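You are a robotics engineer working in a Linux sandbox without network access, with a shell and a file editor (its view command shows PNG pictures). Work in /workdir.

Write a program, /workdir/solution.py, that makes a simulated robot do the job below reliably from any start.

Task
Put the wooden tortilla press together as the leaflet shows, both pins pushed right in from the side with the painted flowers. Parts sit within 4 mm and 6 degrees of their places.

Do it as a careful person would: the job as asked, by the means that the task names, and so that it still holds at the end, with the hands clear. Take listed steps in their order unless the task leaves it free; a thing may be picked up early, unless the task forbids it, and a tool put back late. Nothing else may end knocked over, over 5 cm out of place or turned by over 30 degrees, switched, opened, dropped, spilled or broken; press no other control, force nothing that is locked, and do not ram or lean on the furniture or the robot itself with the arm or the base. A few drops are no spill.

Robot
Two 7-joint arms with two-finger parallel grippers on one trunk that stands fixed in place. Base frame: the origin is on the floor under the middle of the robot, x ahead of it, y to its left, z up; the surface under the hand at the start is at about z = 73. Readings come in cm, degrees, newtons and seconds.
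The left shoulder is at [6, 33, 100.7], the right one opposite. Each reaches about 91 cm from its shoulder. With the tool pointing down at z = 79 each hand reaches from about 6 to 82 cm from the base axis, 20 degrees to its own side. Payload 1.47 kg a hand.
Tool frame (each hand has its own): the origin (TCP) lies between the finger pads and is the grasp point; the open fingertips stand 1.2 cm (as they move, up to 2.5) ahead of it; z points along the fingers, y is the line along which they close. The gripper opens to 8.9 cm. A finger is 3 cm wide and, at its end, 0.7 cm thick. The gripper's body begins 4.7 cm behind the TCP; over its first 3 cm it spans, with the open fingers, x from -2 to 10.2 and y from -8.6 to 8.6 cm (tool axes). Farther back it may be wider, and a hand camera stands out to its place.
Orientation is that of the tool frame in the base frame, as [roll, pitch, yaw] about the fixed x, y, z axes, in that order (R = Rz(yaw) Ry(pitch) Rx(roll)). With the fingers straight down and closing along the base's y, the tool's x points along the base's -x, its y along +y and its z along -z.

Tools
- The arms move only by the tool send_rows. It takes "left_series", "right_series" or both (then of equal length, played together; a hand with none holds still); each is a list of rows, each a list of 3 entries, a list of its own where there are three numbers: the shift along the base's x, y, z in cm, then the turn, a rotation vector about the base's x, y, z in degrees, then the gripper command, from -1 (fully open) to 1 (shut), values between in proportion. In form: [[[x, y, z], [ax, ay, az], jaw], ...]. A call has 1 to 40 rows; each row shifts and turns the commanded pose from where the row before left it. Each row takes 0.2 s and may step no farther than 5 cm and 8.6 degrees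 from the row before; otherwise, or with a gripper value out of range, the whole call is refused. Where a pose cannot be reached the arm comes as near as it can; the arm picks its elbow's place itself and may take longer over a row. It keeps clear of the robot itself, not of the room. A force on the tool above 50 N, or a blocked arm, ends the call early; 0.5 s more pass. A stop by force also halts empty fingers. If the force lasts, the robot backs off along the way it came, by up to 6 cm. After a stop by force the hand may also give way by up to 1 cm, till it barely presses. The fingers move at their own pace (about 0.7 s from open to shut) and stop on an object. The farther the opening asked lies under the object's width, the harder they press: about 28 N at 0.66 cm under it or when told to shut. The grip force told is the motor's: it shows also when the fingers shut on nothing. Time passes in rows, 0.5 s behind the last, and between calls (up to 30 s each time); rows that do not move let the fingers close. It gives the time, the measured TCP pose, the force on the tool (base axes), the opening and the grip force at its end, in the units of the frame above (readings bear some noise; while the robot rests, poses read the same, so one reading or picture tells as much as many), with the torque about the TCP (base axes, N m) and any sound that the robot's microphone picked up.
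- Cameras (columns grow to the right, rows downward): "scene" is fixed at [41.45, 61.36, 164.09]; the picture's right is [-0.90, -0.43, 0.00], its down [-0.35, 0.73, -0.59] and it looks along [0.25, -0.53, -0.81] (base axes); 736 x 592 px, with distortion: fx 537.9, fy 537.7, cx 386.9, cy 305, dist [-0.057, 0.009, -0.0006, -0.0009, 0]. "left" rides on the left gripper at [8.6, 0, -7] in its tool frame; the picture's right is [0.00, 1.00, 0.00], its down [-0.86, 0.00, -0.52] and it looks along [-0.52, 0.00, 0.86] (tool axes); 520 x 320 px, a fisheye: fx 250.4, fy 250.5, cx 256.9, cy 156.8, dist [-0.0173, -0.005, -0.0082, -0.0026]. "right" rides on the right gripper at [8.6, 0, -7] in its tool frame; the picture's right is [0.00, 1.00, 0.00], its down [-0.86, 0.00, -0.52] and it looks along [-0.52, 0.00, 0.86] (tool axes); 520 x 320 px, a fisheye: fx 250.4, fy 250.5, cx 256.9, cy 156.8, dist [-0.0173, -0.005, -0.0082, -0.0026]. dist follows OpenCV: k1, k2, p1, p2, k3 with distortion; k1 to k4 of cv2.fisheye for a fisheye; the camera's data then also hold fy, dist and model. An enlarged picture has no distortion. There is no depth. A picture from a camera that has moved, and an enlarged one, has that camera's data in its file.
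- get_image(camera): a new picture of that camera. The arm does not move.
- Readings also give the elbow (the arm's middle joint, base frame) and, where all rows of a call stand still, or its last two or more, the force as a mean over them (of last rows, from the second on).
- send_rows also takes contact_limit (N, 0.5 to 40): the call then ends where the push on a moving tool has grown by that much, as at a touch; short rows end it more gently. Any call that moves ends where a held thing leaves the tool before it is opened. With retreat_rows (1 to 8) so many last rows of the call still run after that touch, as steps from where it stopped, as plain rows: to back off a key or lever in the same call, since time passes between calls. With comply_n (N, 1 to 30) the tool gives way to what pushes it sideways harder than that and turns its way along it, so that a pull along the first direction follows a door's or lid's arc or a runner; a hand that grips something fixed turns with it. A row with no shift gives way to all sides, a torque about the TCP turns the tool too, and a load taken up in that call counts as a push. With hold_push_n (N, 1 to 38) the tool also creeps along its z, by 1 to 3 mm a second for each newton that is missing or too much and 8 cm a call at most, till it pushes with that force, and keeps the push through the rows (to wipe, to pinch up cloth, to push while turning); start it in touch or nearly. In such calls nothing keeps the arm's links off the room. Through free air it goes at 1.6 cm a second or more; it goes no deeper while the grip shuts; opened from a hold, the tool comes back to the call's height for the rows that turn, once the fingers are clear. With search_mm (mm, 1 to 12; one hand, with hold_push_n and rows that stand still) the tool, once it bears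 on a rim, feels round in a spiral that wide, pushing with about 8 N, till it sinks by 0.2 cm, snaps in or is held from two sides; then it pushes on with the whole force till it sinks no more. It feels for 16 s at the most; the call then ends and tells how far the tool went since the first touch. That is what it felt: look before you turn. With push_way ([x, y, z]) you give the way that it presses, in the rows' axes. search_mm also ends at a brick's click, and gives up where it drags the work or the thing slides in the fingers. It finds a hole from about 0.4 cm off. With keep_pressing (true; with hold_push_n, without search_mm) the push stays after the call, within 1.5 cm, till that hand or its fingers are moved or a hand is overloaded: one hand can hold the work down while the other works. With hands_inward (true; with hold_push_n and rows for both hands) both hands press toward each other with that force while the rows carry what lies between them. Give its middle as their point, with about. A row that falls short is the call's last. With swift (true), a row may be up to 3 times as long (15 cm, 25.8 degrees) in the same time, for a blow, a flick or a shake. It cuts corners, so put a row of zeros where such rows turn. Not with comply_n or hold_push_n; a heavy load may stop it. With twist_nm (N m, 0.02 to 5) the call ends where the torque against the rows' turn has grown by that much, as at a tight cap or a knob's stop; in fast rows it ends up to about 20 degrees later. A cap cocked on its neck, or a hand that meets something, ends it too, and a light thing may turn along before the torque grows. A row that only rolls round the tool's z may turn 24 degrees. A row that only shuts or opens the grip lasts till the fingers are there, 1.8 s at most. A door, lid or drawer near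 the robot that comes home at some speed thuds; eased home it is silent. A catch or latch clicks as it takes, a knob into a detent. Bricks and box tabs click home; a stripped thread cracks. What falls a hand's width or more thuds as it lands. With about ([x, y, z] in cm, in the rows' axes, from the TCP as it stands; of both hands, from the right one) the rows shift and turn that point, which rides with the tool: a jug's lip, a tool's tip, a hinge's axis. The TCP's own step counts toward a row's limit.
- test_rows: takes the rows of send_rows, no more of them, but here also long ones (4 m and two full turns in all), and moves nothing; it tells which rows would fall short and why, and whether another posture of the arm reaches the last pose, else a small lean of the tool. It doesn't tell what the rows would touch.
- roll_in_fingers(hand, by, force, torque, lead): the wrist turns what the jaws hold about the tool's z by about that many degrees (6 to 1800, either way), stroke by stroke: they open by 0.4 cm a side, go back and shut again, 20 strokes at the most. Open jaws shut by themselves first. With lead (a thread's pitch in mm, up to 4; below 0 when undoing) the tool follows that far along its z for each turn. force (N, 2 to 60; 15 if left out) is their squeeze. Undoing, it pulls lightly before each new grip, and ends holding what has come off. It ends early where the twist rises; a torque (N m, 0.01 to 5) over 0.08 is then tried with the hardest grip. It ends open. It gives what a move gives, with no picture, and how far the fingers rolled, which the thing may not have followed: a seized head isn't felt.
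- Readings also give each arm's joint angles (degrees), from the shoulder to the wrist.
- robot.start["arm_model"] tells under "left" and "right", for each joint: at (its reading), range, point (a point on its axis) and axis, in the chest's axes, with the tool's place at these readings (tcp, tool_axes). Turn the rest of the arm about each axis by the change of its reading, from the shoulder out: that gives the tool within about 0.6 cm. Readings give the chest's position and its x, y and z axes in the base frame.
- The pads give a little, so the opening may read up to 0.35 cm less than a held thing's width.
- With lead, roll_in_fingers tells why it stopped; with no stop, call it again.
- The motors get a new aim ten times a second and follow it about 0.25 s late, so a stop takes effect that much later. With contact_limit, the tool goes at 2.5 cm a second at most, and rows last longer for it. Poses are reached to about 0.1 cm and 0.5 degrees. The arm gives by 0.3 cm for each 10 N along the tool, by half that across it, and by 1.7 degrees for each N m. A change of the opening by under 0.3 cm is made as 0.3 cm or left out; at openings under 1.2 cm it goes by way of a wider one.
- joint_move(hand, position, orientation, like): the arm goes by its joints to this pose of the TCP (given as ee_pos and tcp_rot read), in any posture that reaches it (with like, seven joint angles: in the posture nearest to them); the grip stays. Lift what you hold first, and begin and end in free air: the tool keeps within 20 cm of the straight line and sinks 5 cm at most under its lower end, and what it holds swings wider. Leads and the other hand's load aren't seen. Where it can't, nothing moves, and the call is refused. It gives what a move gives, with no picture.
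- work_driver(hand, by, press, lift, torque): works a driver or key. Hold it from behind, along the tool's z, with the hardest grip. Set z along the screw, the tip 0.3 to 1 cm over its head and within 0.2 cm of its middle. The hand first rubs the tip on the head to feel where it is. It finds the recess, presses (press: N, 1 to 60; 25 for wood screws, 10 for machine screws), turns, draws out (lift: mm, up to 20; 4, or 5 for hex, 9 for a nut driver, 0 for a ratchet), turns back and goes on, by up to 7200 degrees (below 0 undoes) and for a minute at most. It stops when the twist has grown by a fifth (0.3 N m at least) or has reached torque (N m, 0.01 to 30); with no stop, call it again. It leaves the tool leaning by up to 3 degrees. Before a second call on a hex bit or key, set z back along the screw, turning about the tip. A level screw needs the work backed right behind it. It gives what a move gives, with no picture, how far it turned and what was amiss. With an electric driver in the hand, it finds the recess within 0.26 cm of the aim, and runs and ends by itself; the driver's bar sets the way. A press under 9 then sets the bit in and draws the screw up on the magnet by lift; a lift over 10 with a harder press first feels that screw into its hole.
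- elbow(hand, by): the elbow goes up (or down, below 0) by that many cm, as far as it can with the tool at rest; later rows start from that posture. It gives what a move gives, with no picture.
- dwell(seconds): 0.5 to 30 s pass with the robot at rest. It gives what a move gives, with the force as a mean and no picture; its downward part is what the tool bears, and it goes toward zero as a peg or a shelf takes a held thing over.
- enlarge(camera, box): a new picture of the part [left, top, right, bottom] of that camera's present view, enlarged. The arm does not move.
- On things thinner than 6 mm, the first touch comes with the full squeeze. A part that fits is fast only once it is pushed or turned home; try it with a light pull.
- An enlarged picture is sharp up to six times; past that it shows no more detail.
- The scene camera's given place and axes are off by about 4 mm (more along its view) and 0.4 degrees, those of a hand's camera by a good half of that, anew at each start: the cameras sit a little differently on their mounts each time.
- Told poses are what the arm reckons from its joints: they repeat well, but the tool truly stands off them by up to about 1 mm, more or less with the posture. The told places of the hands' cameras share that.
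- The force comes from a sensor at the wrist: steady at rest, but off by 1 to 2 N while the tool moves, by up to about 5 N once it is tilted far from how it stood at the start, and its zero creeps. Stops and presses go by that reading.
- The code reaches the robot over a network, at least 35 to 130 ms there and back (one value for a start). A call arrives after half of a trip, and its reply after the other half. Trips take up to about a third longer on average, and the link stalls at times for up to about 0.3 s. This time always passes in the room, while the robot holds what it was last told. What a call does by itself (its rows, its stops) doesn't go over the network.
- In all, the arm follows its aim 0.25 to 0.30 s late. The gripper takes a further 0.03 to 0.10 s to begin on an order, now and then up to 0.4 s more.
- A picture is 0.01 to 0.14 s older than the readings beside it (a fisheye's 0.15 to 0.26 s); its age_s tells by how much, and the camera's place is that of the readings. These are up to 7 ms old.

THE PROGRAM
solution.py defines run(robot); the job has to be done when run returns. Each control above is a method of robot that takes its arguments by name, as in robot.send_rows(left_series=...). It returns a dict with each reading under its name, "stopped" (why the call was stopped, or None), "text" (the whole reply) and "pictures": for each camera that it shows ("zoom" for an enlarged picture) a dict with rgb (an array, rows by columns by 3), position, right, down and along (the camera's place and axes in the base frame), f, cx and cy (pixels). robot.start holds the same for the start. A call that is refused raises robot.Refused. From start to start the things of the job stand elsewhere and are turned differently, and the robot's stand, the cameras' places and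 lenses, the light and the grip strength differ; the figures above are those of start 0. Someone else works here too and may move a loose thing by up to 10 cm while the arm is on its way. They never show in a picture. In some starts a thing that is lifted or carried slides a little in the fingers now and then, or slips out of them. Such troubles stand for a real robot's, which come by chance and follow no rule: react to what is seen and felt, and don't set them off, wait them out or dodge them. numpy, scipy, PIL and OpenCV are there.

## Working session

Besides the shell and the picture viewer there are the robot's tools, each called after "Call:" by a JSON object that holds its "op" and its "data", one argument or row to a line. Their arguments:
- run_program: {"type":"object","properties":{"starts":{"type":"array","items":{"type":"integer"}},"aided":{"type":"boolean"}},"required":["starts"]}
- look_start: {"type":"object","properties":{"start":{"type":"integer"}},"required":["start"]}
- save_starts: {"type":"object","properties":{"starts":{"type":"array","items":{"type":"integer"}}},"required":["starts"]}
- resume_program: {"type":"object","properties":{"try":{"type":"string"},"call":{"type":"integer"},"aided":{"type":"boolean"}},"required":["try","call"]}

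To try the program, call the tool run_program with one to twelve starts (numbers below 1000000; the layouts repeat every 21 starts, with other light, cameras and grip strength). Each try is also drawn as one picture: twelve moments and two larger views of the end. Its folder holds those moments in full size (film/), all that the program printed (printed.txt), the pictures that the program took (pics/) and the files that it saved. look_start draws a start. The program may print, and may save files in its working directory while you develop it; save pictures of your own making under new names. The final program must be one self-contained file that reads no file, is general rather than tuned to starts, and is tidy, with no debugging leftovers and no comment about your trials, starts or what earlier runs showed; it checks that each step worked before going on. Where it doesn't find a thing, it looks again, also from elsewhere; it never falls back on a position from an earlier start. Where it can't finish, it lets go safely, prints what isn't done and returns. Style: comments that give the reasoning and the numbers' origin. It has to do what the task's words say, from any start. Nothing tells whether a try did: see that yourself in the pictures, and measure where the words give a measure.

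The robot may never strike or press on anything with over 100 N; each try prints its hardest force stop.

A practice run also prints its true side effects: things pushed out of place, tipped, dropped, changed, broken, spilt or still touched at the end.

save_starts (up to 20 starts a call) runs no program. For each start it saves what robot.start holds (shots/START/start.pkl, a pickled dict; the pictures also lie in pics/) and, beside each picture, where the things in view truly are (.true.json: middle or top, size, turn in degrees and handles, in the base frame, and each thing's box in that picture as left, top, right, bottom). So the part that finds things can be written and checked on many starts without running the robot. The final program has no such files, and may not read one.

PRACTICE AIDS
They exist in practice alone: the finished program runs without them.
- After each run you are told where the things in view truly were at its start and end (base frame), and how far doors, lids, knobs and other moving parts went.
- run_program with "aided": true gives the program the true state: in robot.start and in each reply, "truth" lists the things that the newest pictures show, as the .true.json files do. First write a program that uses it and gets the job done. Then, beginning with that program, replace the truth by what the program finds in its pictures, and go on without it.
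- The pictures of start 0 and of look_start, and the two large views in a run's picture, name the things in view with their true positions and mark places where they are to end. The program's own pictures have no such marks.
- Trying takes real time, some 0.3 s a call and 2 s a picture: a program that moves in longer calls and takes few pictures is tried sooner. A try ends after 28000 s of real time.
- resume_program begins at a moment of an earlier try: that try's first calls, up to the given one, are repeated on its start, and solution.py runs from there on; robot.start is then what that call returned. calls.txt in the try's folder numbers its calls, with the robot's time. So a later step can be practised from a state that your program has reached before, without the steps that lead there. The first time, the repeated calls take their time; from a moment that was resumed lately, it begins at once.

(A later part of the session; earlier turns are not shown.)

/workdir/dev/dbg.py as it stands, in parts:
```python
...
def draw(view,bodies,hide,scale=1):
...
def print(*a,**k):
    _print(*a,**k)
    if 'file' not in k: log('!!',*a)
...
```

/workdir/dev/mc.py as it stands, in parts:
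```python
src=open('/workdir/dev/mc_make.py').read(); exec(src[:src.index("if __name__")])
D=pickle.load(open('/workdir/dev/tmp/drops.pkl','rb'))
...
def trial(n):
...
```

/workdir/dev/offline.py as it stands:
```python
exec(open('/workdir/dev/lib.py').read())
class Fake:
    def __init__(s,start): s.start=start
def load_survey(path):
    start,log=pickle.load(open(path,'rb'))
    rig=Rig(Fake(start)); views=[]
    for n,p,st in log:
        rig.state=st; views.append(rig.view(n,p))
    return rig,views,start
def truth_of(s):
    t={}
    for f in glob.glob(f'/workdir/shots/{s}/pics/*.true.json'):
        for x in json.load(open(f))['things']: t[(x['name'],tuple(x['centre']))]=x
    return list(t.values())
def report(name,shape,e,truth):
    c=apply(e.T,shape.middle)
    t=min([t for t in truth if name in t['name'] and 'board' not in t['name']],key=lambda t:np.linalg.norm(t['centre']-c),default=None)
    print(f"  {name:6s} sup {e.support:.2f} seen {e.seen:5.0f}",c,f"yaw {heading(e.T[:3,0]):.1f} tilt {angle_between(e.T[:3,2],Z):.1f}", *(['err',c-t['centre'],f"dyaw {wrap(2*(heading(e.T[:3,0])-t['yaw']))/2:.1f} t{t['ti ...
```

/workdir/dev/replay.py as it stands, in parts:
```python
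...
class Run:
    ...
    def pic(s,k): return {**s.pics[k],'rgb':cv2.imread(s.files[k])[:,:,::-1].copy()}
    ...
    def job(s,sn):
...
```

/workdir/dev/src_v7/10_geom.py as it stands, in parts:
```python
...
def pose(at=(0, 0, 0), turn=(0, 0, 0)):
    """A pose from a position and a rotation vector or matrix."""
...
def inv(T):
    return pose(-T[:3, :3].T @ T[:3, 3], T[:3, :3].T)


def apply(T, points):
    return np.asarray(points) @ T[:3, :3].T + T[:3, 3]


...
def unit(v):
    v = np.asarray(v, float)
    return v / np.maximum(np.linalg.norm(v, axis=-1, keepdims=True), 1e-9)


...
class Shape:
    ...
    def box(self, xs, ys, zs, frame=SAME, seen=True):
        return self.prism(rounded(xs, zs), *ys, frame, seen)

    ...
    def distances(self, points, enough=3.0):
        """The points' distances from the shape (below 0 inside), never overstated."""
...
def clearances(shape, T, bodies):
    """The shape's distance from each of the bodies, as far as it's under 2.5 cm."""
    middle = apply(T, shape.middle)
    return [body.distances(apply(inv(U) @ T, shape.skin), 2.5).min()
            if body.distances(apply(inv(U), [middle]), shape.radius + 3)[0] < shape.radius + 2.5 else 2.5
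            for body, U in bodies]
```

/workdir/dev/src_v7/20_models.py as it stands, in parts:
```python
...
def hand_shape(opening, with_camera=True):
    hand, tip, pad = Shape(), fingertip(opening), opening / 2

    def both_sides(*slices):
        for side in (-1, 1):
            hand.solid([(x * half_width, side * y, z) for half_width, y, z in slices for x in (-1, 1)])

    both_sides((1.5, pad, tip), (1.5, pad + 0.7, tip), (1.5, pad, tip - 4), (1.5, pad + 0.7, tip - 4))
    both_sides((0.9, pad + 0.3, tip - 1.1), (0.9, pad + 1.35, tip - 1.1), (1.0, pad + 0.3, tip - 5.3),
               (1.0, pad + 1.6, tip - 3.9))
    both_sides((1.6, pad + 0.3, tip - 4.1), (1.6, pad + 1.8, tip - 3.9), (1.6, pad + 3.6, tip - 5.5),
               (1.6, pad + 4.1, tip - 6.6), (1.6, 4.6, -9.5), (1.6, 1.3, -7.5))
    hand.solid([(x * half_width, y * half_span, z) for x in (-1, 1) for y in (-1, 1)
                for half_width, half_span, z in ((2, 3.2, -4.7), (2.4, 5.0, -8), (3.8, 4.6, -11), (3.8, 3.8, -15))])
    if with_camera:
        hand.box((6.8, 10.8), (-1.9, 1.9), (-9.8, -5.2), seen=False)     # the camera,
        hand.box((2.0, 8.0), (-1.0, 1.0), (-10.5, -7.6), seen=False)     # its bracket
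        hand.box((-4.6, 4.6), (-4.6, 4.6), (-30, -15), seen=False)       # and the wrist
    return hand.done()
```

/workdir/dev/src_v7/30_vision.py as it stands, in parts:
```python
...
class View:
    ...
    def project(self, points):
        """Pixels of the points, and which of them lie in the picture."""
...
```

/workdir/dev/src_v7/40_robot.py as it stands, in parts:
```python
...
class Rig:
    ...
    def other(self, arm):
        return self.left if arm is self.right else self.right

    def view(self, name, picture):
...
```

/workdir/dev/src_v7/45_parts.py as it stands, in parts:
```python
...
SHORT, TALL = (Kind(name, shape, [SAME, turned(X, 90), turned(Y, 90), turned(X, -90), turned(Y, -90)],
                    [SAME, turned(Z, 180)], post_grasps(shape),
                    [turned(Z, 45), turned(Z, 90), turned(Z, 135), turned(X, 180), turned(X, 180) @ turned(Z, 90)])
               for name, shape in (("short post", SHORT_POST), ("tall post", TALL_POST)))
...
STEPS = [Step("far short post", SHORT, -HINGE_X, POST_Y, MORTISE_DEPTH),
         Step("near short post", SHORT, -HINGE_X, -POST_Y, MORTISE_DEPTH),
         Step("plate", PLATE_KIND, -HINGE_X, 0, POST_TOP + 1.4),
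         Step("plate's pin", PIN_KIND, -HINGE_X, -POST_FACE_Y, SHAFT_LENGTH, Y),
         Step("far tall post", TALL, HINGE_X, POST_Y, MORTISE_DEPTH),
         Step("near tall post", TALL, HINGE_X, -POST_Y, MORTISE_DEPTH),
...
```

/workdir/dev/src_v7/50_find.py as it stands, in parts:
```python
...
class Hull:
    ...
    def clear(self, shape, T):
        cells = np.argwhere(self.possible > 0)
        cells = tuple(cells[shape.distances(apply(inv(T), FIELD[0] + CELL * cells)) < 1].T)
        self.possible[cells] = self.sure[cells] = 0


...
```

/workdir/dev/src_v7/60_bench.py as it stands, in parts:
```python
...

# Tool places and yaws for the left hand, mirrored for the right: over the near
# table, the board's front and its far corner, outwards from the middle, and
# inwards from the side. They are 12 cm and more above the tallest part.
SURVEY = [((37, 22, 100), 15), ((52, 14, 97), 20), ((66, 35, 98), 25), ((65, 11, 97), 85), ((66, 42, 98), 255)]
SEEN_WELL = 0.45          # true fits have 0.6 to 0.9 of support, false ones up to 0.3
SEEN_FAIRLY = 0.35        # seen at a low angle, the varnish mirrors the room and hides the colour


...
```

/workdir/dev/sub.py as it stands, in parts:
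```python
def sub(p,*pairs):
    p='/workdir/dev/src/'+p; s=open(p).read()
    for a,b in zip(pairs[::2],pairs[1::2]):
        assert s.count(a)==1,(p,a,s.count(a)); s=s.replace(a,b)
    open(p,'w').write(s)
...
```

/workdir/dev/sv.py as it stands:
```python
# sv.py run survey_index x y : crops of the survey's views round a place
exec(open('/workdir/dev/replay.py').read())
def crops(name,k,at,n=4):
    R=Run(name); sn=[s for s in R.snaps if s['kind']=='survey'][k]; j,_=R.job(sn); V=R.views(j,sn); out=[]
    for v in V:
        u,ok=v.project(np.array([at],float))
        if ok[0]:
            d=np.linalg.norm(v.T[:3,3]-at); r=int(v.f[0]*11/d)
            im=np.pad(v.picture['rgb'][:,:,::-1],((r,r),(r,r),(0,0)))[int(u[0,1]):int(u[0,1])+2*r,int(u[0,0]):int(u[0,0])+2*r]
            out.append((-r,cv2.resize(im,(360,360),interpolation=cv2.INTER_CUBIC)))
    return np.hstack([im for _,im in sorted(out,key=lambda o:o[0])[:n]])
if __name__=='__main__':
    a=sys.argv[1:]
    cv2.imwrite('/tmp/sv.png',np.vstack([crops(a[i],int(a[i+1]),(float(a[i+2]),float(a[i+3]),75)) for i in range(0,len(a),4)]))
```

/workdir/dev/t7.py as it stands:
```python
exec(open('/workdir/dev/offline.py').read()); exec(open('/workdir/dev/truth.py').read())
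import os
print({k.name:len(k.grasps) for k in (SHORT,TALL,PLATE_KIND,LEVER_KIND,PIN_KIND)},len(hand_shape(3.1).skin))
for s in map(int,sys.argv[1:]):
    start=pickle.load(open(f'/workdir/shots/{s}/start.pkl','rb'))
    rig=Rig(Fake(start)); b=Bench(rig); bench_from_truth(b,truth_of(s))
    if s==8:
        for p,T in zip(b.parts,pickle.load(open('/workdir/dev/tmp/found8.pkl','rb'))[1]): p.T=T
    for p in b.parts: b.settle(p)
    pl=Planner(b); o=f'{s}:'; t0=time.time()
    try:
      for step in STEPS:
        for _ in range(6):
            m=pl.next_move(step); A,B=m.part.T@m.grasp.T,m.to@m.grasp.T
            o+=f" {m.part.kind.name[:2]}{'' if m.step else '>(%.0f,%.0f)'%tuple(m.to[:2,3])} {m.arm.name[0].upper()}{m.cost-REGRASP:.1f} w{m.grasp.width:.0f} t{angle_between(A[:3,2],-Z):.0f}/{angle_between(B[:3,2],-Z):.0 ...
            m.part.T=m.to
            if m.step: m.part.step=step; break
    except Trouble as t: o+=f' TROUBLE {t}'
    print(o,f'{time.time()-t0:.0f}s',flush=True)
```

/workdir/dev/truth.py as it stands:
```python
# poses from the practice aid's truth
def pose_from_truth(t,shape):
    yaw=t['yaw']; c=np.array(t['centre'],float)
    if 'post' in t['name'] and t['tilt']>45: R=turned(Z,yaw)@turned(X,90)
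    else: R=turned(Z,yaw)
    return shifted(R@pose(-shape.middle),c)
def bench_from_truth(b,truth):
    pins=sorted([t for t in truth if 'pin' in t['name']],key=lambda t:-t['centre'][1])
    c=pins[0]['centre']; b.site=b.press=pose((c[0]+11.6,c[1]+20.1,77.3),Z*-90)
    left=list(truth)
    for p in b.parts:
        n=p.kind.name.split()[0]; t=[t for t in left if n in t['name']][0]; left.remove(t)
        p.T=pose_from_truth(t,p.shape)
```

View /workdir/dev/o.png

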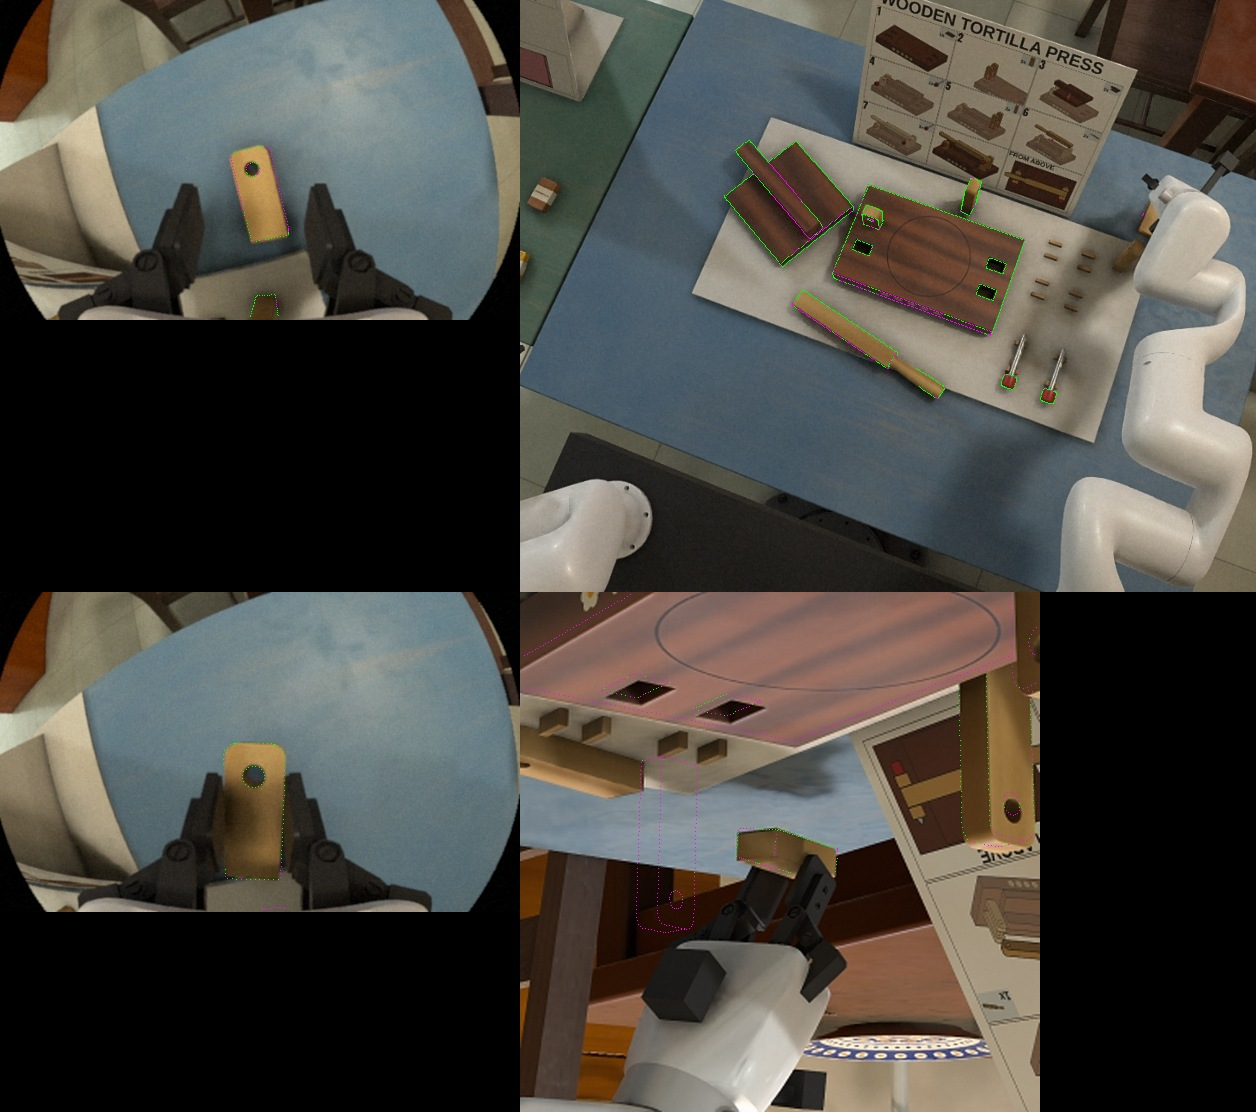

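```bash
cd /workdir && export OMP_NUM_THREADS=1 OPENBLAS_NUM_THREADS=1; cat > dev/hm.py <<'E'
# hm.py : overlays the hand model on side views that look along the tool's y
exec(open('/workdir/dev/replay.py').read())
out=[]
for name in sys.argv[1:]:
    R=Run(name)
    for sn in R.snaps:
        if sn['kind'] not in('measure','load'): continue
        j,m=R.job(sn); k=sn['npic']+(0 if sn['kind']=='measure' else 1)
        if R.pics[k]['key']!='zoom': continue
        v=j.rig.view(j.rig.other(m.arm).name,R.pic(k)); T=m.arm.T
        s=abs(unit(v.T[:3,3]-T[:3,3])@T[:3,1]); ok=v.project(apply(T,[(-4,0,-14),(4,0,-14),(0,0,0)]))[1].all()
        if ok: out.append((-s,name,k,v,m.arm.opening,T))
out.sort(key=lambda o:o[0]); ims=[]
for s,name,k,v,w,T in out[:40:10]:
    print(s,name,k)
    im=draw(v,[(hand_shape(round(w,1)),T)],scale=2); u=v.project(apply(T,[(0,0,-8)]))[0][0]*2; r=int(v.f[0]*2*13/np.linalg.norm(v.T[:3,3]-T[:3,3]))
    im=np.pad(im,((r,r),(r,r),(0,0)))[int(u[1]):int(u[1])+2*r,int(u[0]):int(u[0])+2*r]; ims.append(cv2.resize(im,(600,600)))
cv2.imwrite('/workdir/dev/o.png',np.vstack([np.hstack(ims[:2]),np.hstack(ims[2:4])]))
R=Run('024_start8'); sn=[s for s in R.snaps if s['kind']=='load' and 160<s['n']<165][0]; j,m=R.job(sn)
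T=m.arm.T.copy(); T[:3,3]=(87.45,-34.88,76.44)
for p in j.bench.parts:
    if p.kind is TALL: print(p.T[:3,3],clearances(hand_shape(5.3),T,[(p.shape,p.T)]), apply(inv(T)@p.T,p.shape.corners)[hand_shape(5.3).distances(apply(inv(T)@p.T,p.shape.corners)).argsort()[:3]])
E
python3 dev/hm.py 024_start8 024_start10 021_start7
```

```text
-0.8750080161340015 024_start8 143Traceback (most recent call last):
  File "/workdir/dev/hm.py", line 18, in <module>
    cv2.imwrite('/workdir/dev/o.png',np.vstack([np.hstack(ims[:2]),np.hstack(ims[2:4])]))
                                                                   ~~~~~~~~~^^^^^^^^^^
    return _nx.concatenate(arrs, 1, dtype=dtype, casting=casting)
           ~~~~~~~~~~~~~~~^^^^^^^^^^^^^^^^^^^^^^^^^^^^^^^^^^^^^^^
ValueError: need at least one array to concatenate
```

View /workdir/dev/o.png

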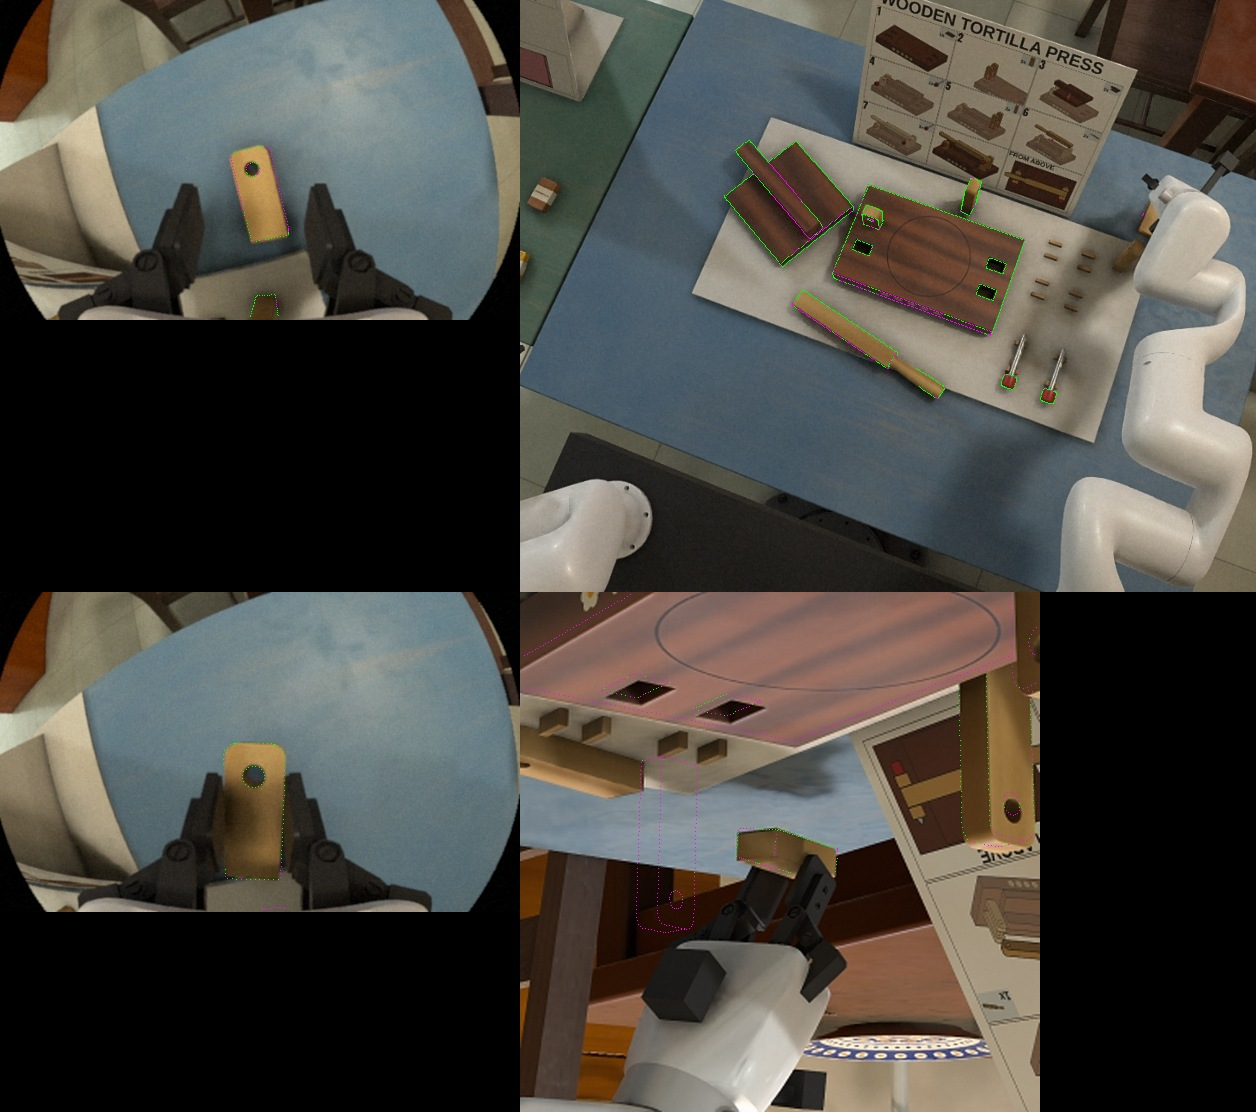

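```bash
cd /workdir && export OMP_NUM_THREADS=1 OPENBLAS_NUM_THREADS=1; sed -i 's/\[(-4,0,-14),(4,0,-14),(0,0,0)\]/[(-3,0,-10),(0,0,0)]/; s/out\[:40:10\]/out[:8:2]/' dev/hm.py && timeout 500 python3 dev/hm.py 024_start8 024_start10 021_start7 024_start12 024_start16 024_start5 022_start0
```

```text
-0.9878586860965144 024_start10 131
-0.9703633626286909 022_start0 54
-0.9640116894176858 024_start16 65
-0.9489643769675654 024_start12 108
[ 77.2  -32.03  82.53] [np.float64(0.5583163964216631)] [[ -4.35   0.48 -11.05]
 [ -4.36   0.49 -10.84]
 [ -4.4    0.48 -11.25]]
[77.73 -3.38 82.53] [2.5] [[-19.28 -26.96  -3.72]
 [-21.72 -26.2   -5.2 ]
 [-17.25 -27.5  -13.27]]
```

View /workdir/dev/o.png

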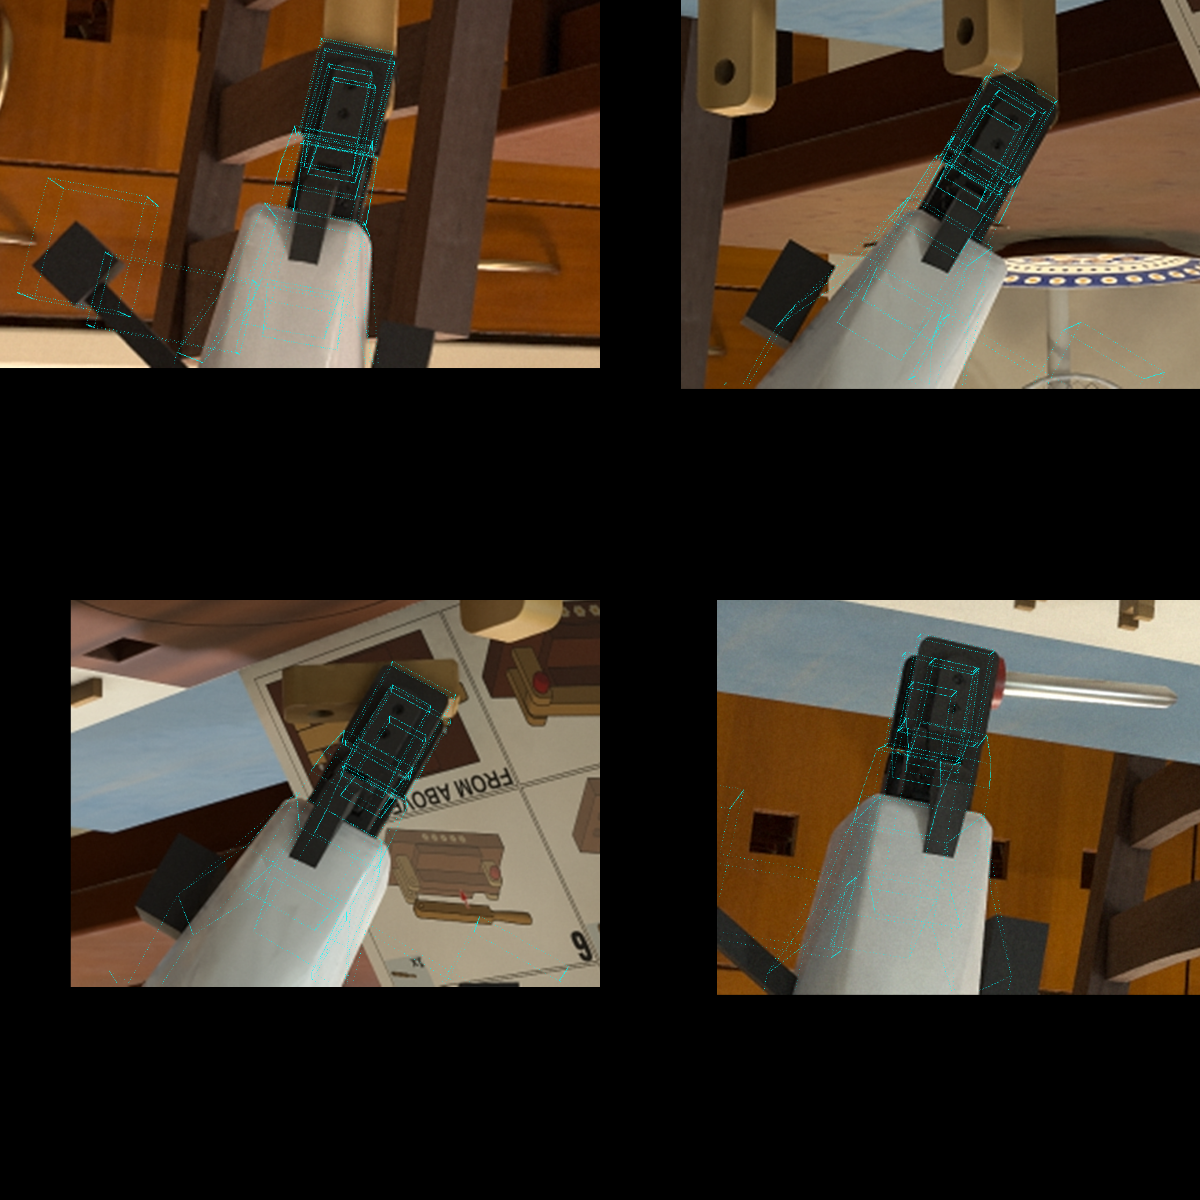

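```bash
cd /workdir && export OMP_NUM_THREADS=1 OPENBLAS_NUM_THREADS=1; cat dev/sub.py; python3 - <<'E'
import sys; sys.path.insert(0,'/workdir/dev')
from sub import *
sub('20_models.py',
"""        hand.box((2.0, 8.0), (-1.0, 1.0), (-10.5, -7.6), seen=False)     # its bracket
        hand.box((-4.6, 4.6), (-4.6, 4.6), (-30, -15), seen=False)       # and the wrist
""",
"""        hand.box((2.0, 8.0), (-1.0, 1.0), (-14, -7.6), seen=False)       # its bracket,
        hand.box((-5.7, -2.0), (-2.0, 2.0), (-13, -8.8), seen=False)     # the box on the gripper's back
        hand.box((-4.6, 4.6), (-4.6, 4.6), (-30, -15), seen=False)       # and the wrist
""",
"((2, 3.2, -4.7), (2.4, 5.0, -8),","((2.3, 3.2, -4.7), (2.8, 5.0, -8),")
sub('60_bench.py',
"""# Tool places and yaws for the left hand, mirrored for the right: over the near
# table, the board's front and its far corner, outwards from the middle, and
# inwards from the side. They are 12 cm and more above the tallest part.
SURVEY = [((37, 22, 100), 15), ((52, 14, 97), 20), ((66, 35, 98), 25), ((65, 11, 97), 85), ((66, 42, 98), 255)]
""",
"""# Tool places and yaws for the left hand, mirrored for the right: over the near
# table, the board's front and its far corner, outwards from the middle, inwards
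# from the side, and twice back over the table's near edge. They are 12 cm and more
# above the tallest part, and nearly all of the table is in three or more pictures.
SURVEY = [((37, 22, 100), 15), ((52, 14, 97), 20), ((66, 35, 98), 25), ((65, 11, 97), 85), ((66, 42, 98), 255),
          ((42, 14, 99), 190), ((36, 28, 99), 235)]
""")
E
cat > dev/hm2.py <<'E'
exec(open('/workdir/dev/replay.py').read())
out=[]
for name in sys.argv[1:]:
    R=Run(name)
    for sn in R.snaps:
        if sn['kind'] not in('measure','load'): continue
        j,m=R.job(sn); k=sn['npic']+(0 if sn['kind']=='measure' else 1)
        if R.pics[k]['key']!='zoom': continue
        v=j.rig.view(j.rig.other(m.arm).name,R.pic(k)); T=m.arm.T
        d=unit(v.T[:3,3]-T[:3,3])@T[:3,:3]; ok=v.project(apply(T,[(-5,0,-12),(0,0,0)]))[1].all()
        if ok: out.append((d,name,k,v,m.arm.opening,T))
ims=[]
for key in (lambda o:o[0][0],lambda o:-abs(o[0][1]),lambda o:o[0][0]-abs(o[0][1]),lambda o:o[0][0]-2*abs(o[0][1])):
    o=min(out,key=key); out=[a for a in out if a is not o]; s,name,k,v,w,T=o
    im=draw(v,[(hand_shape(round(w,1)),T)],scale=2); u=v.project(apply(T,[(0,0,-8)]))[0][0]*2; r=int(v.f[0]*2*11/np.linalg.norm(v.T[:3,3]-T[:3,3]))
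    im=np.pad(im,((r,r),(r,r),(0,0)))[int(u[1]):int(u[1])+2*r,int(u[0]):int(u[0])+2*r]; ims.append(cv2.resize(im,(500,500)))
cv2.imwrite('/workdir/dev/o.png',np.vstack([np.hstack(ims[:2]),np.hstack(ims[2:4])]))
E
timeout 500 python3 dev/hm2.py 024_start8 024_start10 021_start7 024_start12 024_start16 024_start5 022_start0
```

```text
def sub(p,*pairs):
    p='/workdir/dev/src/'+p; s=open(p).read()
    for a,b in zip(pairs[::2],pairs[1::2]):
        assert s.count(a)==1,(p,a,s.count(a)); s=s.replace(a,b)
    open(p,'w').write(s)
def between(p,a,b,new):
    p='/workdir/dev/src/'+p; s=open(p).read(); i=s.index(a); j=s.index(b,i) if b else len(s)
    open(p,'w').write(s[:i]+new+s[j:])
```

View /workdir/dev/o.png

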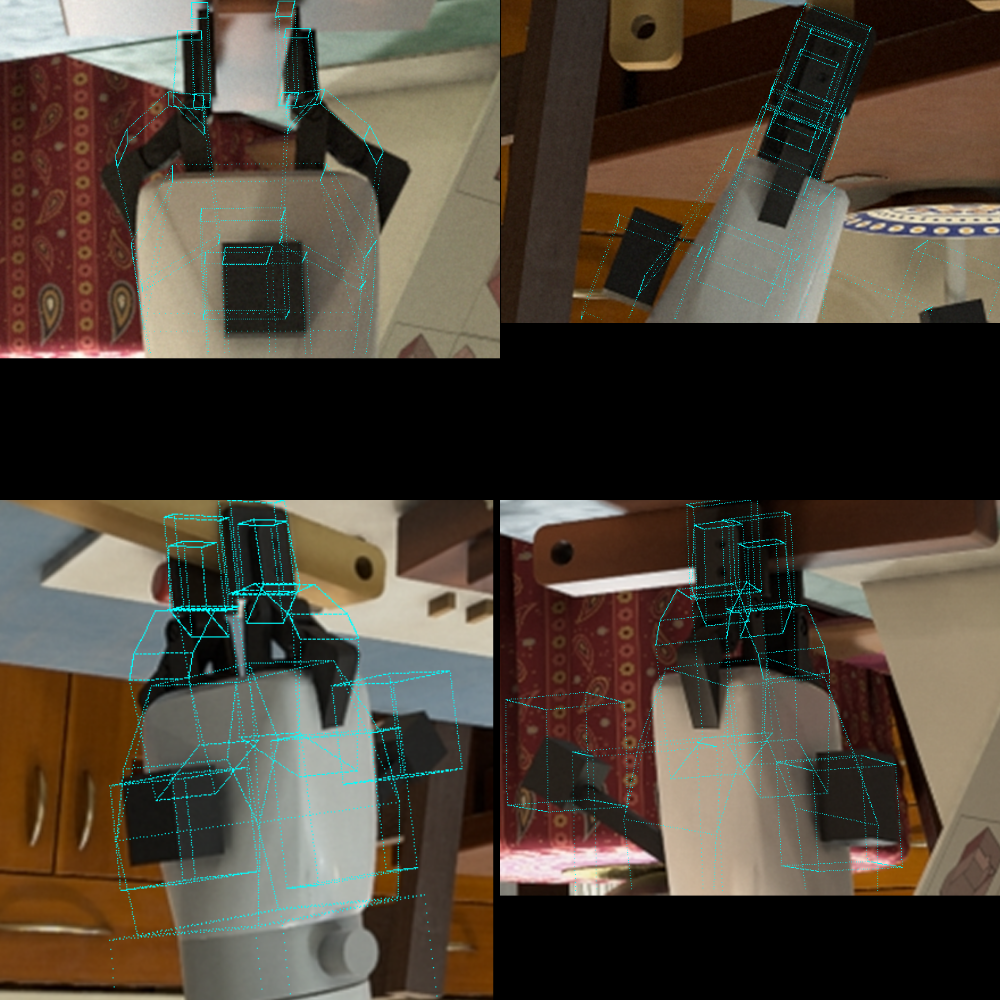

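```bash
cd /workdir && export OMP_NUM_THREADS=1 OPENBLAS_NUM_THREADS=1; python3 - <<'E'
import sys; sys.path.insert(0,'/workdir/dev')
from sub import *
sub('20_models.py',"(-13, -8.8), seen=False)     #","(-13, -8.5), seen=False)     #","((2.3, 3.2, -4.7),","((2.3, 4.4, -4.7),")
E
(timeout 550 python3 dev/t7.py 0 1 2 3 4 5 6 7 9 10 > /tmp/a.txt &  timeout 550 python3 dev/t7.py 8 11 12 13 14 15 16 17 18 19 > /tmp/b.txt; wait); cat /tmp/a.txt /tmp/b.txt | cut -c1-330
```

```text
{'short post': 732, 'tall post': 732, 'plate': 146, 'lever': 422, 'pin': 34} 4835
0: sh L1.9 w2 t20/20; sh>(40,5) R5.6 w2 t30/30; sh L0.3 w2 t10/10; pl>(40,2) L3.9 w3 t10/10; pl L0.8 w3 t5/5; pi L0.9 w2 t15/15; ta R1.7 w3 t10/10; ta R1.7 w3 t20/20; le R2.9 w3 t15/15; pi R1.2 w2 t5/5; 3s
1: sh>(40,5) R3.1 w2 t10/10; sh L0.4 w2 t10/10; sh R3.8 w3 t30/30; pl L0.8 w3 t5/5; pi L0.9 w2 t15/15; ta R1.7 w3 t10/10; ta R4.2 w3 t30/30; le L2.5 w3 t25/25; pi R1.2 w2 t5/5; 9s
2: sh L1.5 w2 t30/30; sh>(35,-2) R3.1 w2 t10/10; sh L0.3 w2 t10/10; pl L0.2 w3 t0/0; pi L0.9 w2 t10/10; ta R0.8 w2 t10/10; ta R2.9 w3 t20/20; le L0.7 w3 t0/0; pi L1.1 w2 t5/5; 3s
3: sh R2.4 w3 t30/30; sh R1.1 w2 t20/20; pl L0.7 w3 t0/0; pi R1.3 w2 t0/12; ta R0.1 w2 t10/10; ta R0.3 w2 t10/10; le R0.5 w3 t0/0; pi R1.6 w2 t0/0; 1s
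4: sh R1.5 w2 t20/20; sh R1.3 w3 t10/10; pl L0.6 w3 t5/5; pi R1.4 w2 t0/0; ta R0.1 w2 t10/10; ta R0.3 w2 t10/10; le R0.6 w3 t0/0; pi R1.7 w2 t0/0; 2s
5: sh R2.2 w2 t30/30; sh R1.5 w2 t20/20; pl L0.7 w3 t0/0; pi R1.3 w2 t0/12; ta R0.3 w2 t10/10; ta R0.9 w2 t20/20; le R0.4 w3 t0/0; pi R1.6 w2 t0/0; 1s
6: sh L1.5 w2 t20/20; sh R1.2 w2 t20/20; pl L0.2 w3 t0/0; pi R1.3 w2 t0/12; ta R0.1 w2 t10/10; ta R1.5 w2 t20/20; le R0.5 w3 t0/0; pi R1.6 w2 t0/0; 0s
7: sh R2.1 w3 t20/20; sh R0.9 w2 t20/20; pl L0.2 w3 t0/0; pi R1.3 w2 t0/12; ta R0.6 w2 t10/10; ta R2.1 w3 t20/20; le R1.1 w3 t0/0; pi R1.6 w2 t0/0; 0s
9: sh R1.3 w2 t20/20; sh R0.4 w2 t10/10; pl L0.6 w3 t5/5; pi R1.4 w2 t0/0; ta R0.7 w2 t20/20; ta R1.4 w3 t10/10; le R0.5 w3 t0/0; pi R1.7 w2 t0/0; 0s
10: sh R2.3 w2 t30/30; sh R1.5 w3 t10/10; pl L0.2 w3 t0/0; pi R1.3 w2 t0/12; ta R0.1 w2 t10/10; ta R0.3 w2 t10/10; le R1.0 w3 t0/0; pi R1.6 w2 t0/0; 1s
{'short post': 732, 'tall post': 732, 'plate': 146, 'lever': 422, 'pin': 34} 4835
8: sh R2.1 w3 t20/20; sh>(36,-14) R17.8 w3 t30/30; sh>(35,24) R7.3 w3 t40/50; sh L0.3 w2 t10/10; pl L0.2 w3 t0/0; pi R1.4 w2 t0/12; ta R0.1 w2 t10/10; ta R1.9 w2 t20/20; le R0.5 w3 t0/0; pi R1.8 w2 t0/0; 8s
11: sh L1.5 w2 t30/30; sh R1.2 w2 t10/10; pl L0.2 w3 t0/0; pi R1.7 w2 t0/12; ta R0.1 w2 t10/10; ta R0.3 w2 t10/10; le R0.9 w3 t0/0; pi R1.2 w2 t0/0; 1s
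12: sh>(35,5) R2.6 w2 t0/0; sh L0.1 w2 t10/10; sh R2.3 w3 t20/20; pl L0.2 w3 t0/0; pi L0.9 w2 t10/10; ta R0.1 w2 t10/10; ta R1.7 w2 t30/30; le L1.0 w3 t5/5; pi R1.3 w2 t0/0; 4s
13: sh R1.3 w2 t20/20; sh R0.4 w2 t10/10; pl L0.6 w3 t5/5; pi R1.4 w2 t0/0; ta R0.1 w2 t10/10; ta R1.1 w2 t20/20; le R0.9 w3 t0/0; pi R1.7 w2 t0/0; 0s
14: sh L1.5 w2 t30/30; sh R0.9 w2 t20/20; pl L0.2 w3 t0/0; pi R1.3 w2 t0/12; ta R0.2 w2 t0/0; ta R1.9 w3 t10/10; le R0.5 w3 t0/0; pi R1.6 w2 t0/0; 0s
15: sh R0.7 w2 t20/20; sh R0.3 w2 t10/10; pl L1.2 w3 t15/15; pi R1.7 w2 t0/0; ta R0.4 w2 t10/10; ta R2.2 w3 t20/20; le R0.5 w3 t0/0; pi R1.7 w2 t0/0; 0s
16: sh R3.5 w3 t40/40; sh R2.7 w3 t20/20; pl L1.5 w3 t15/15; pi L1.2 w2 t10/10; ta R1.2 w2 t20/20; ta R0.3 w2 t10/10; le R2.4 w3 t20/20; pi R1.6 w2 t5/5; 7s
17: sh R2.4 w3 t30/30; sh R1.3 w2 t10/10; pl L0.2 w3 t0/0; pi R1.3 w2 t0/12; ta R0.1 w2 t10/10; ta R1.3 w3 t10/10; le R0.9 w3 t0/0; pi R1.6 w2 t0/0; 1s
18: sh R0.7 w2 t20/20; sh R1.7 w3 t20/20; pl L1.2 w3 t15/15; pi R1.7 w2 t0/0; ta R0.1 w2 t10/10; ta R1.2 w2 t10/10; le R1.3 w3 t0/0; pi R1.7 w2 t0/0; 1s
19: sh R2.1 w3 t20/20; sh R1.0 w2 t20/20; pl L0.2 w3 t0/0; pi R1.3 w2 t0/12; ta R0.7 w2 t20/20; ta R1.3 w3 t10/10; le R0.6 w3 t0/0; pi R1.6 w2 t0/0; 0s
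```

```bash
cd /workdir && export OMP_NUM_THREADS=1 OPENBLAS_NUM_THREADS=1; sed -n 1,40p dev/mc_make.py; cat > dev/mc2.py <<'E'
# mc2.py : planner for parts left near the table's near edge
src=open('/workdir/dev/mc.py').read(); exec(src[:src.index("if __name__")])
rng=np.random.default_rng(int(sys.argv[1])); D.clear()
for n in range(int(sys.argv[2])):
    s=int(rng.choice([0,3,4,5,6,12])); k=int(rng.choice([1,2,3,5,6,7])); kind=STEPS[k].kind
    rest=kind.rests[rng.integers(len(kind.rests)) if kind in(SHORT,TALL) else 0]
    T=pose((rng.uniform(24,31),rng.uniform(-35,35),0),Z*rng.uniform(0,360))@rest@pose(-kind.shape.middle)
    T[2,3]+=73-apply(T,kind.shape.corners)[:,2].min(); D.append((s,k,T)); trial(n)
E
(timeout 550 python3 dev/mc2.py 1 20 > /tmp/a.txt &  timeout 550 python3 dev/mc2.py 2 20 > /tmp/b.txt; wait); cat /tmp/a.txt /tmp/b.txt | cut -c1-150
```

```text
# my own drop simulation (own shapes), to get realistic resting poses for testing the planner
exec(open('/workdir/dev/offline.py').read()); exec(open('/workdir/dev/truth.py').read())
import mujoco
def geoms(shape,tag,assets,extra=''):
    o=''
    for k,h in enumerate(shape.hulls):
        n=f'{tag}_{k}'; assets.append(f'<mesh name="{n}" vertex="{" ".join("%.5f"%v for v in (h.points[h.vertices]/100).ravel())}"/>'); o+=f'<geom type="mesh" mesh="{n}" {extra}/>'
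    return o
def place(T): return 'pos="%f %f %f" quat="%f %f %f %f"'%(*T[:3,3]/100,*np.roll(Rotation.from_matrix(T[:3,:3]).as_quat(),1))
def drop(b,part,T,v,w):
    assets=[]; body=''
    for k,(sh,U) in enumerate(b.floors()+b.things(part)): body+=f'<body {place(U)}>{geoms(sh,"s%d"%k,assets)}</body>'
    body+=f'<body {place(T)}><freejoint/>{geoms(part.shape,"p",assets,"""density="600" """)}</body>'
    m=mujoco.MjModel.from_xml_string(f'<mujoco><option timestep="0.001"><flag multiccd="enable"/></option><default><geom friction="0.5 0.005 0.0003" condim="6" solref="0.005 0.6"/></default><asset>{"".join(assets)}</asset><worldbody>{body}</worldbody></mujoco>'.replace('<flag multiccd="enable"/>',''))
    d=mujoco.MjData(m); d.qvel[:3]=v; d.qvel[3:]=w; mujoco.mj_step(m,d,2500)
    return pose(d.qpos[:3]*100,Rotation.from_quat(np.roll(d.qpos[3:7],-1)).as_matrix())
def state(s,k):
    start=pickle.load(open(f'/workdir/shots/{s}/start.pkl','rb')); rig=Rig(Fake(start)); b=Bench(rig); bench_from_truth(b,truth_of(s))
    for p in b.parts: b.settle(p)
    for p,st in zip(b.parts[:k],STEPS): p.T,p.step=b.press@st.goal,st
    return b
if __name__=='__main__':
    rng=np.random.default_rng(1); out=[]
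    while len(out)<240:
        s=rng.choice([s for s in range(20) if s!=8]); k=rng.choice([0,1,4,5,0,1,4,5,2,3,6,7]); b=state(s,k); p=b.parts[k]
        goal=b.press@STEPS[k].goal; goal=shifted(goal,-(STEPS[k].stroke+2)*b.press[:3,:3]@STEPS[k].way+2*Z); u=np.clip(rng.uniform(-.25,1.1),0,1)
        T=pose(p.T[:3,3]*(1-u)+goal[:3,3]*u,Z*(heading(p.T[:3,0])+u*wrap(heading(goal[:3,0])-heading(p.T[:3,0]))))@pose(turn=rng.normal(0,4,3)); T[2,3]=p.T[2,3]+4
        while min(clearances(p.shape,T,b.floors()+b.things(p)))<1.9: T[2,3]+=1.5
        R=drop(b,p,T,unit(goal[:3,3]-p.T[:3,3])*[1,1,0]*rng.uniform(0,.18),rng.normal(0,1.5,3))
        if R[2,3]>70: out.append((s,k,R))
    pickle.dump(out,open('/workdir/dev/tmp/drops.pkl','wb'))
    for s,k,R in out[:25]: print(s,k,apply(R,STEPS[k].kind.shape.middle),R[2,:3])Traceback (most recent call last):
  File "/workdir/dev/mc2.py", line 2, in <module>
    src=open('/workdir/dev/mc.py').read(); exec(src[:src.index("if __name__")])
                                           ~~~~^^^^^^^^^^^^^^^^^^^^^^^^^^^^^^^^
  File "<string>", line 1
    src=open('/workdir/dev/mc_make.py').read(); exec(src[:src.index("
                                                                    ^
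SyntaxError: unterminated string literal (detected at line 1)
Traceback (most recent call last):
  File "/workdir/dev/mc2.py", line 2, in <module>
    src=open('/workdir/dev/mc.py').read(); exec(src[:src.index("if __name__")])
                                           ~~~~^^^^^^^^^^^^^^^^^^^^^^^^^^^^^^^^
  File "<string>", line 1
    src=open('/workdir/dev/mc_make.py').read(); exec(src[:src.index("
                                                                    ^
SyntaxError: unterminated string literal (detected at line 1)
```

```bash
cd /workdir && export OMP_NUM_THREADS=1 OPENBLAS_NUM_THREADS=1; sed -i 's/exec(src\[:src.index("if __name__")\])/exec(src[:src.rindex("if __name__")])/' dev/mc2.py
(timeout 550 python3 dev/mc2.py 1 20 > /tmp/a.txt &  timeout 550 python3 dev/mc2.py 2 20 > /tmp/b.txt; wait); cat /tmp/a.txt /tmp/b.txt | cut -c1-150
```

```text
ok   0 s4 near tall  [-36.6 -40.7  -3.4] x25 up[ 0. -1.  0.]: ta>L11 ta>L7 taR0 3s
ok   1 s12 lever's pi [ 11.2 -35.9  -3.4] x30 up[ 0.   -0.08  1.  ]: piR2 0s
ok   2 s4 near short [ -7.9 -36.4  -0.5] x29 up[0. 0. 1.]: shL0 0s
ok   3 s4 lever [ -1.9 -39.6  -3. ] x26 up[0. 0. 1.]: leR1 0s
ok   4 s4 plate's pi [ 11.4 -40.3  -3.4] x25 up[ 0.   -0.08  1.  ]: pi>R5 piR2 0s
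ok   5 s0 plate [-28.9 -43.3  -1.9] x27 up[0. 0. 1.]: pl>L4 plL1 0s
ok   6 s0 lever [ 20.4 -42.9  -3. ] x28 up[0. 0. 1.]: leR3 0s
ok   7 s3 lever's pi [ 26.7 -38.1  -3.4] x28 up[ 0.   -0.08  1.  ]: pi*>R5 piL2 1s
ok   8 s4 lever [-34.4 -37.4  -3. ] x28 up[0. 0. 1.]: le>L4 leR1 0s
ok   9 s6 near tall  [-10.1 -41.3  -2.8] x24 up[1. 0. 0.]: ta>R8 taR4 2s
ok   10 s4 plate [-29.  -39.9  -1.9] x26 up[0. 0. 1.]: plL1 0s
ok   11 s5 lever [ 24.4 -36.4  -3. ] x29 up[0. 0. 1.]: leR1 0s
ok   12 s5 near short [ 21.4 -36.2  -3.4] x30 up[ 0. -1.  0.]: sh>L8 shL0 2s
ok   13 s4 plate [-30.1 -41.1  -1.9] x25 up[0. 0. 1.]: plR4 0s
ok   14 s12 lever's pi [ 20.6 -38.4  -3.4] x27 up[ 0.   -0.08  1.  ]: piR3 0s
ok   15 s12 near tall  [ 20.1 -35.9  -3.4] x30 up[0. 1. 0.]: ta>R7 taL0 4s
ok   16 s6 lever [-32.7 -36.1  -3. ] x30 up[0. 0. 1.]: le>L4 leR1 0s
ok   17 s5 near short [  5.2 -35.4  -2.8] x30 up[-1.  0.  0.]: sh>L7 shR4 3s
ok   18 s12 near short [-18.1 -35.3  -2.8] x30 up[-1.  0.  0.]: shR4 1s
ok   19 s6 near short [-19.  -40.   -3.4] x26 up[ 0. -1.  0.]: sh>L11 sh>L7 shL0 4s
ok   0 s12 plate [-17.2 -39.6  -1.9] x26 up[0. 0. 1.]: plL1 0s
ok   1 s4 near tall  [ 25.9 -40.4  -2.8] x25 up[1. 0. 0.]: taR4 2s
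ok   2 s6 plate [ 24.3 -37.8  -1.9] x28 up[0. 0. 1.]: pl>R3 plL0 0s
ok   3 s5 lever [ -9.5 -38.7  -3. ] x27 up[0. 0. 1.]: leR1 0s
ok   4 s6 lever's pi [ 21.7 -39.   -3.4] x27 up[ 0.   -0.08  1.  ]: piR2 0s
ok   5 s6 near tall  [-19.5 -35.5  -2.8] x30 up[-1.  0.  0.]: ta>L8 taR4 3s
ok   6 s12 lever's pi [ -8.8 -38.4  -3.4] x27 up[ 0.   -0.08  1.  ]: piL2 0s
ok   7 s4 near short [-17.8 -35.5  -2.8] x30 up[1. 0. 0.]: sh>R7 shR4 3s
ok   8 s3 near tall  [ -1.4 -38.9  -3.4] x27 up[ 0. -1.  0.]: ta>R7 taR0 1s
ok   9 s4 lever's pi [-32.7 -38.6  -3.4] x27 up[ 0.   -0.08  1.  ]: pi*>L5 piL2 1s
ok   10 s0 lever [ -8.7 -43.2  -3. ] x27 up[0. 0. 1.]: leL3 1s
ok   11 s6 near tall  [ 32.1 -41.    0.8] x25 up[0. 0. 1.]: taR1 0s
ok   12 s3 near tall  [-23.7 -35.4  -2.8] x30 up[-1.  0.  0.]: ta>L8 taR4 4s
ok   13 s6 lever's pi [-18.8 -37.6  -3.4] x28 up[ 0.   -0.08  1.  ]: piL2 0s
ok   14 s4 plate [ 17.1 -40.5  -1.9] x25 up[0. 0. 1.]: plR1 0s
ok   15 s0 near short [ 32.8 -40.9  -0.5] x30 up[0. 0. 1.]: sh>R3 shL0 2s
ok   16 s0 near tall  [  4.5 -42.4  -2.8] x28 up[-1.  0.  0.]: taR4 1s
ok   17 s6 lever [ -8.4 -37.7  -3. ] x28 up[0. 0. 1.]: leL2 0s
ok   18 s5 lever's pi [-13.4 -40.1  -3.4] x26 up[ 0.   -0.08  1.  ]: piL3 0s
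ok   19 s0 near short [-15.1 -40.2  -3.4] x30 up[ 0. -1.  0.]: sh>L7 shL0 1s
```

```bash
cd /workdir && export OMP_NUM_THREADS=1 OPENBLAS_NUM_THREADS=1; grep -n "^==\|^!!\|tall post \[" runs/024_start1/log.txt | cut -c1-150 | tail -22 | head -12; python3 dev/sv.py 024_start1 -1 81 -0.4; cp /tmp/sv.png dev/o.png
```

```text
229:   tall post [82.75 -6.46 79.1 ] tilt 0 sup 0.86 err [-0.05 -0.06  0.1 ]
233:== plate: plate left cost 1.6 w3.0 from [71.33 16.74 84.14] to [70.78 16.01 80.8 ] final tilt 5
251:== plate's pin: pin left cost 0.9 w2.3 from [ 56.27 -15.27  75.71] to [67.47 16.   80.78] final tilt 15
273:== far tall post: tall post right cost 1.7 w3.0 from [ 76.51 -30.41  82.6 ] to [73.31 -6.55 83.48] final tilt 10
299:== near tall post: tall post right cost 4.1 w3.0 from [82.75 -6.46 82.6 ] to [68.33 -6.46 83.48] final tilt 30
313:== DELIBERATE DROP tall post [81.55 -7.19 98.19]
315:!! Trying again: the tall post has slipped out.
338:== survey 5 base [70.75  4.73 77.4 ] -90.1 d050_surv.jpg
339:   tall post [81.01 -0.57 75.47] tilt 90 sup 0.65 err [ 0.01 -0.17  0.07]
343:!! Trying again: there is no way to take the tall post.
365:== survey 6 base [70.75  4.74 77.4 ] -90.0 d053_surv.jpg
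366:   tall post [81.01 -0.57 75.47] tilt 90 sup 0.72 err [ 0.01 -0.17  0.07]
```

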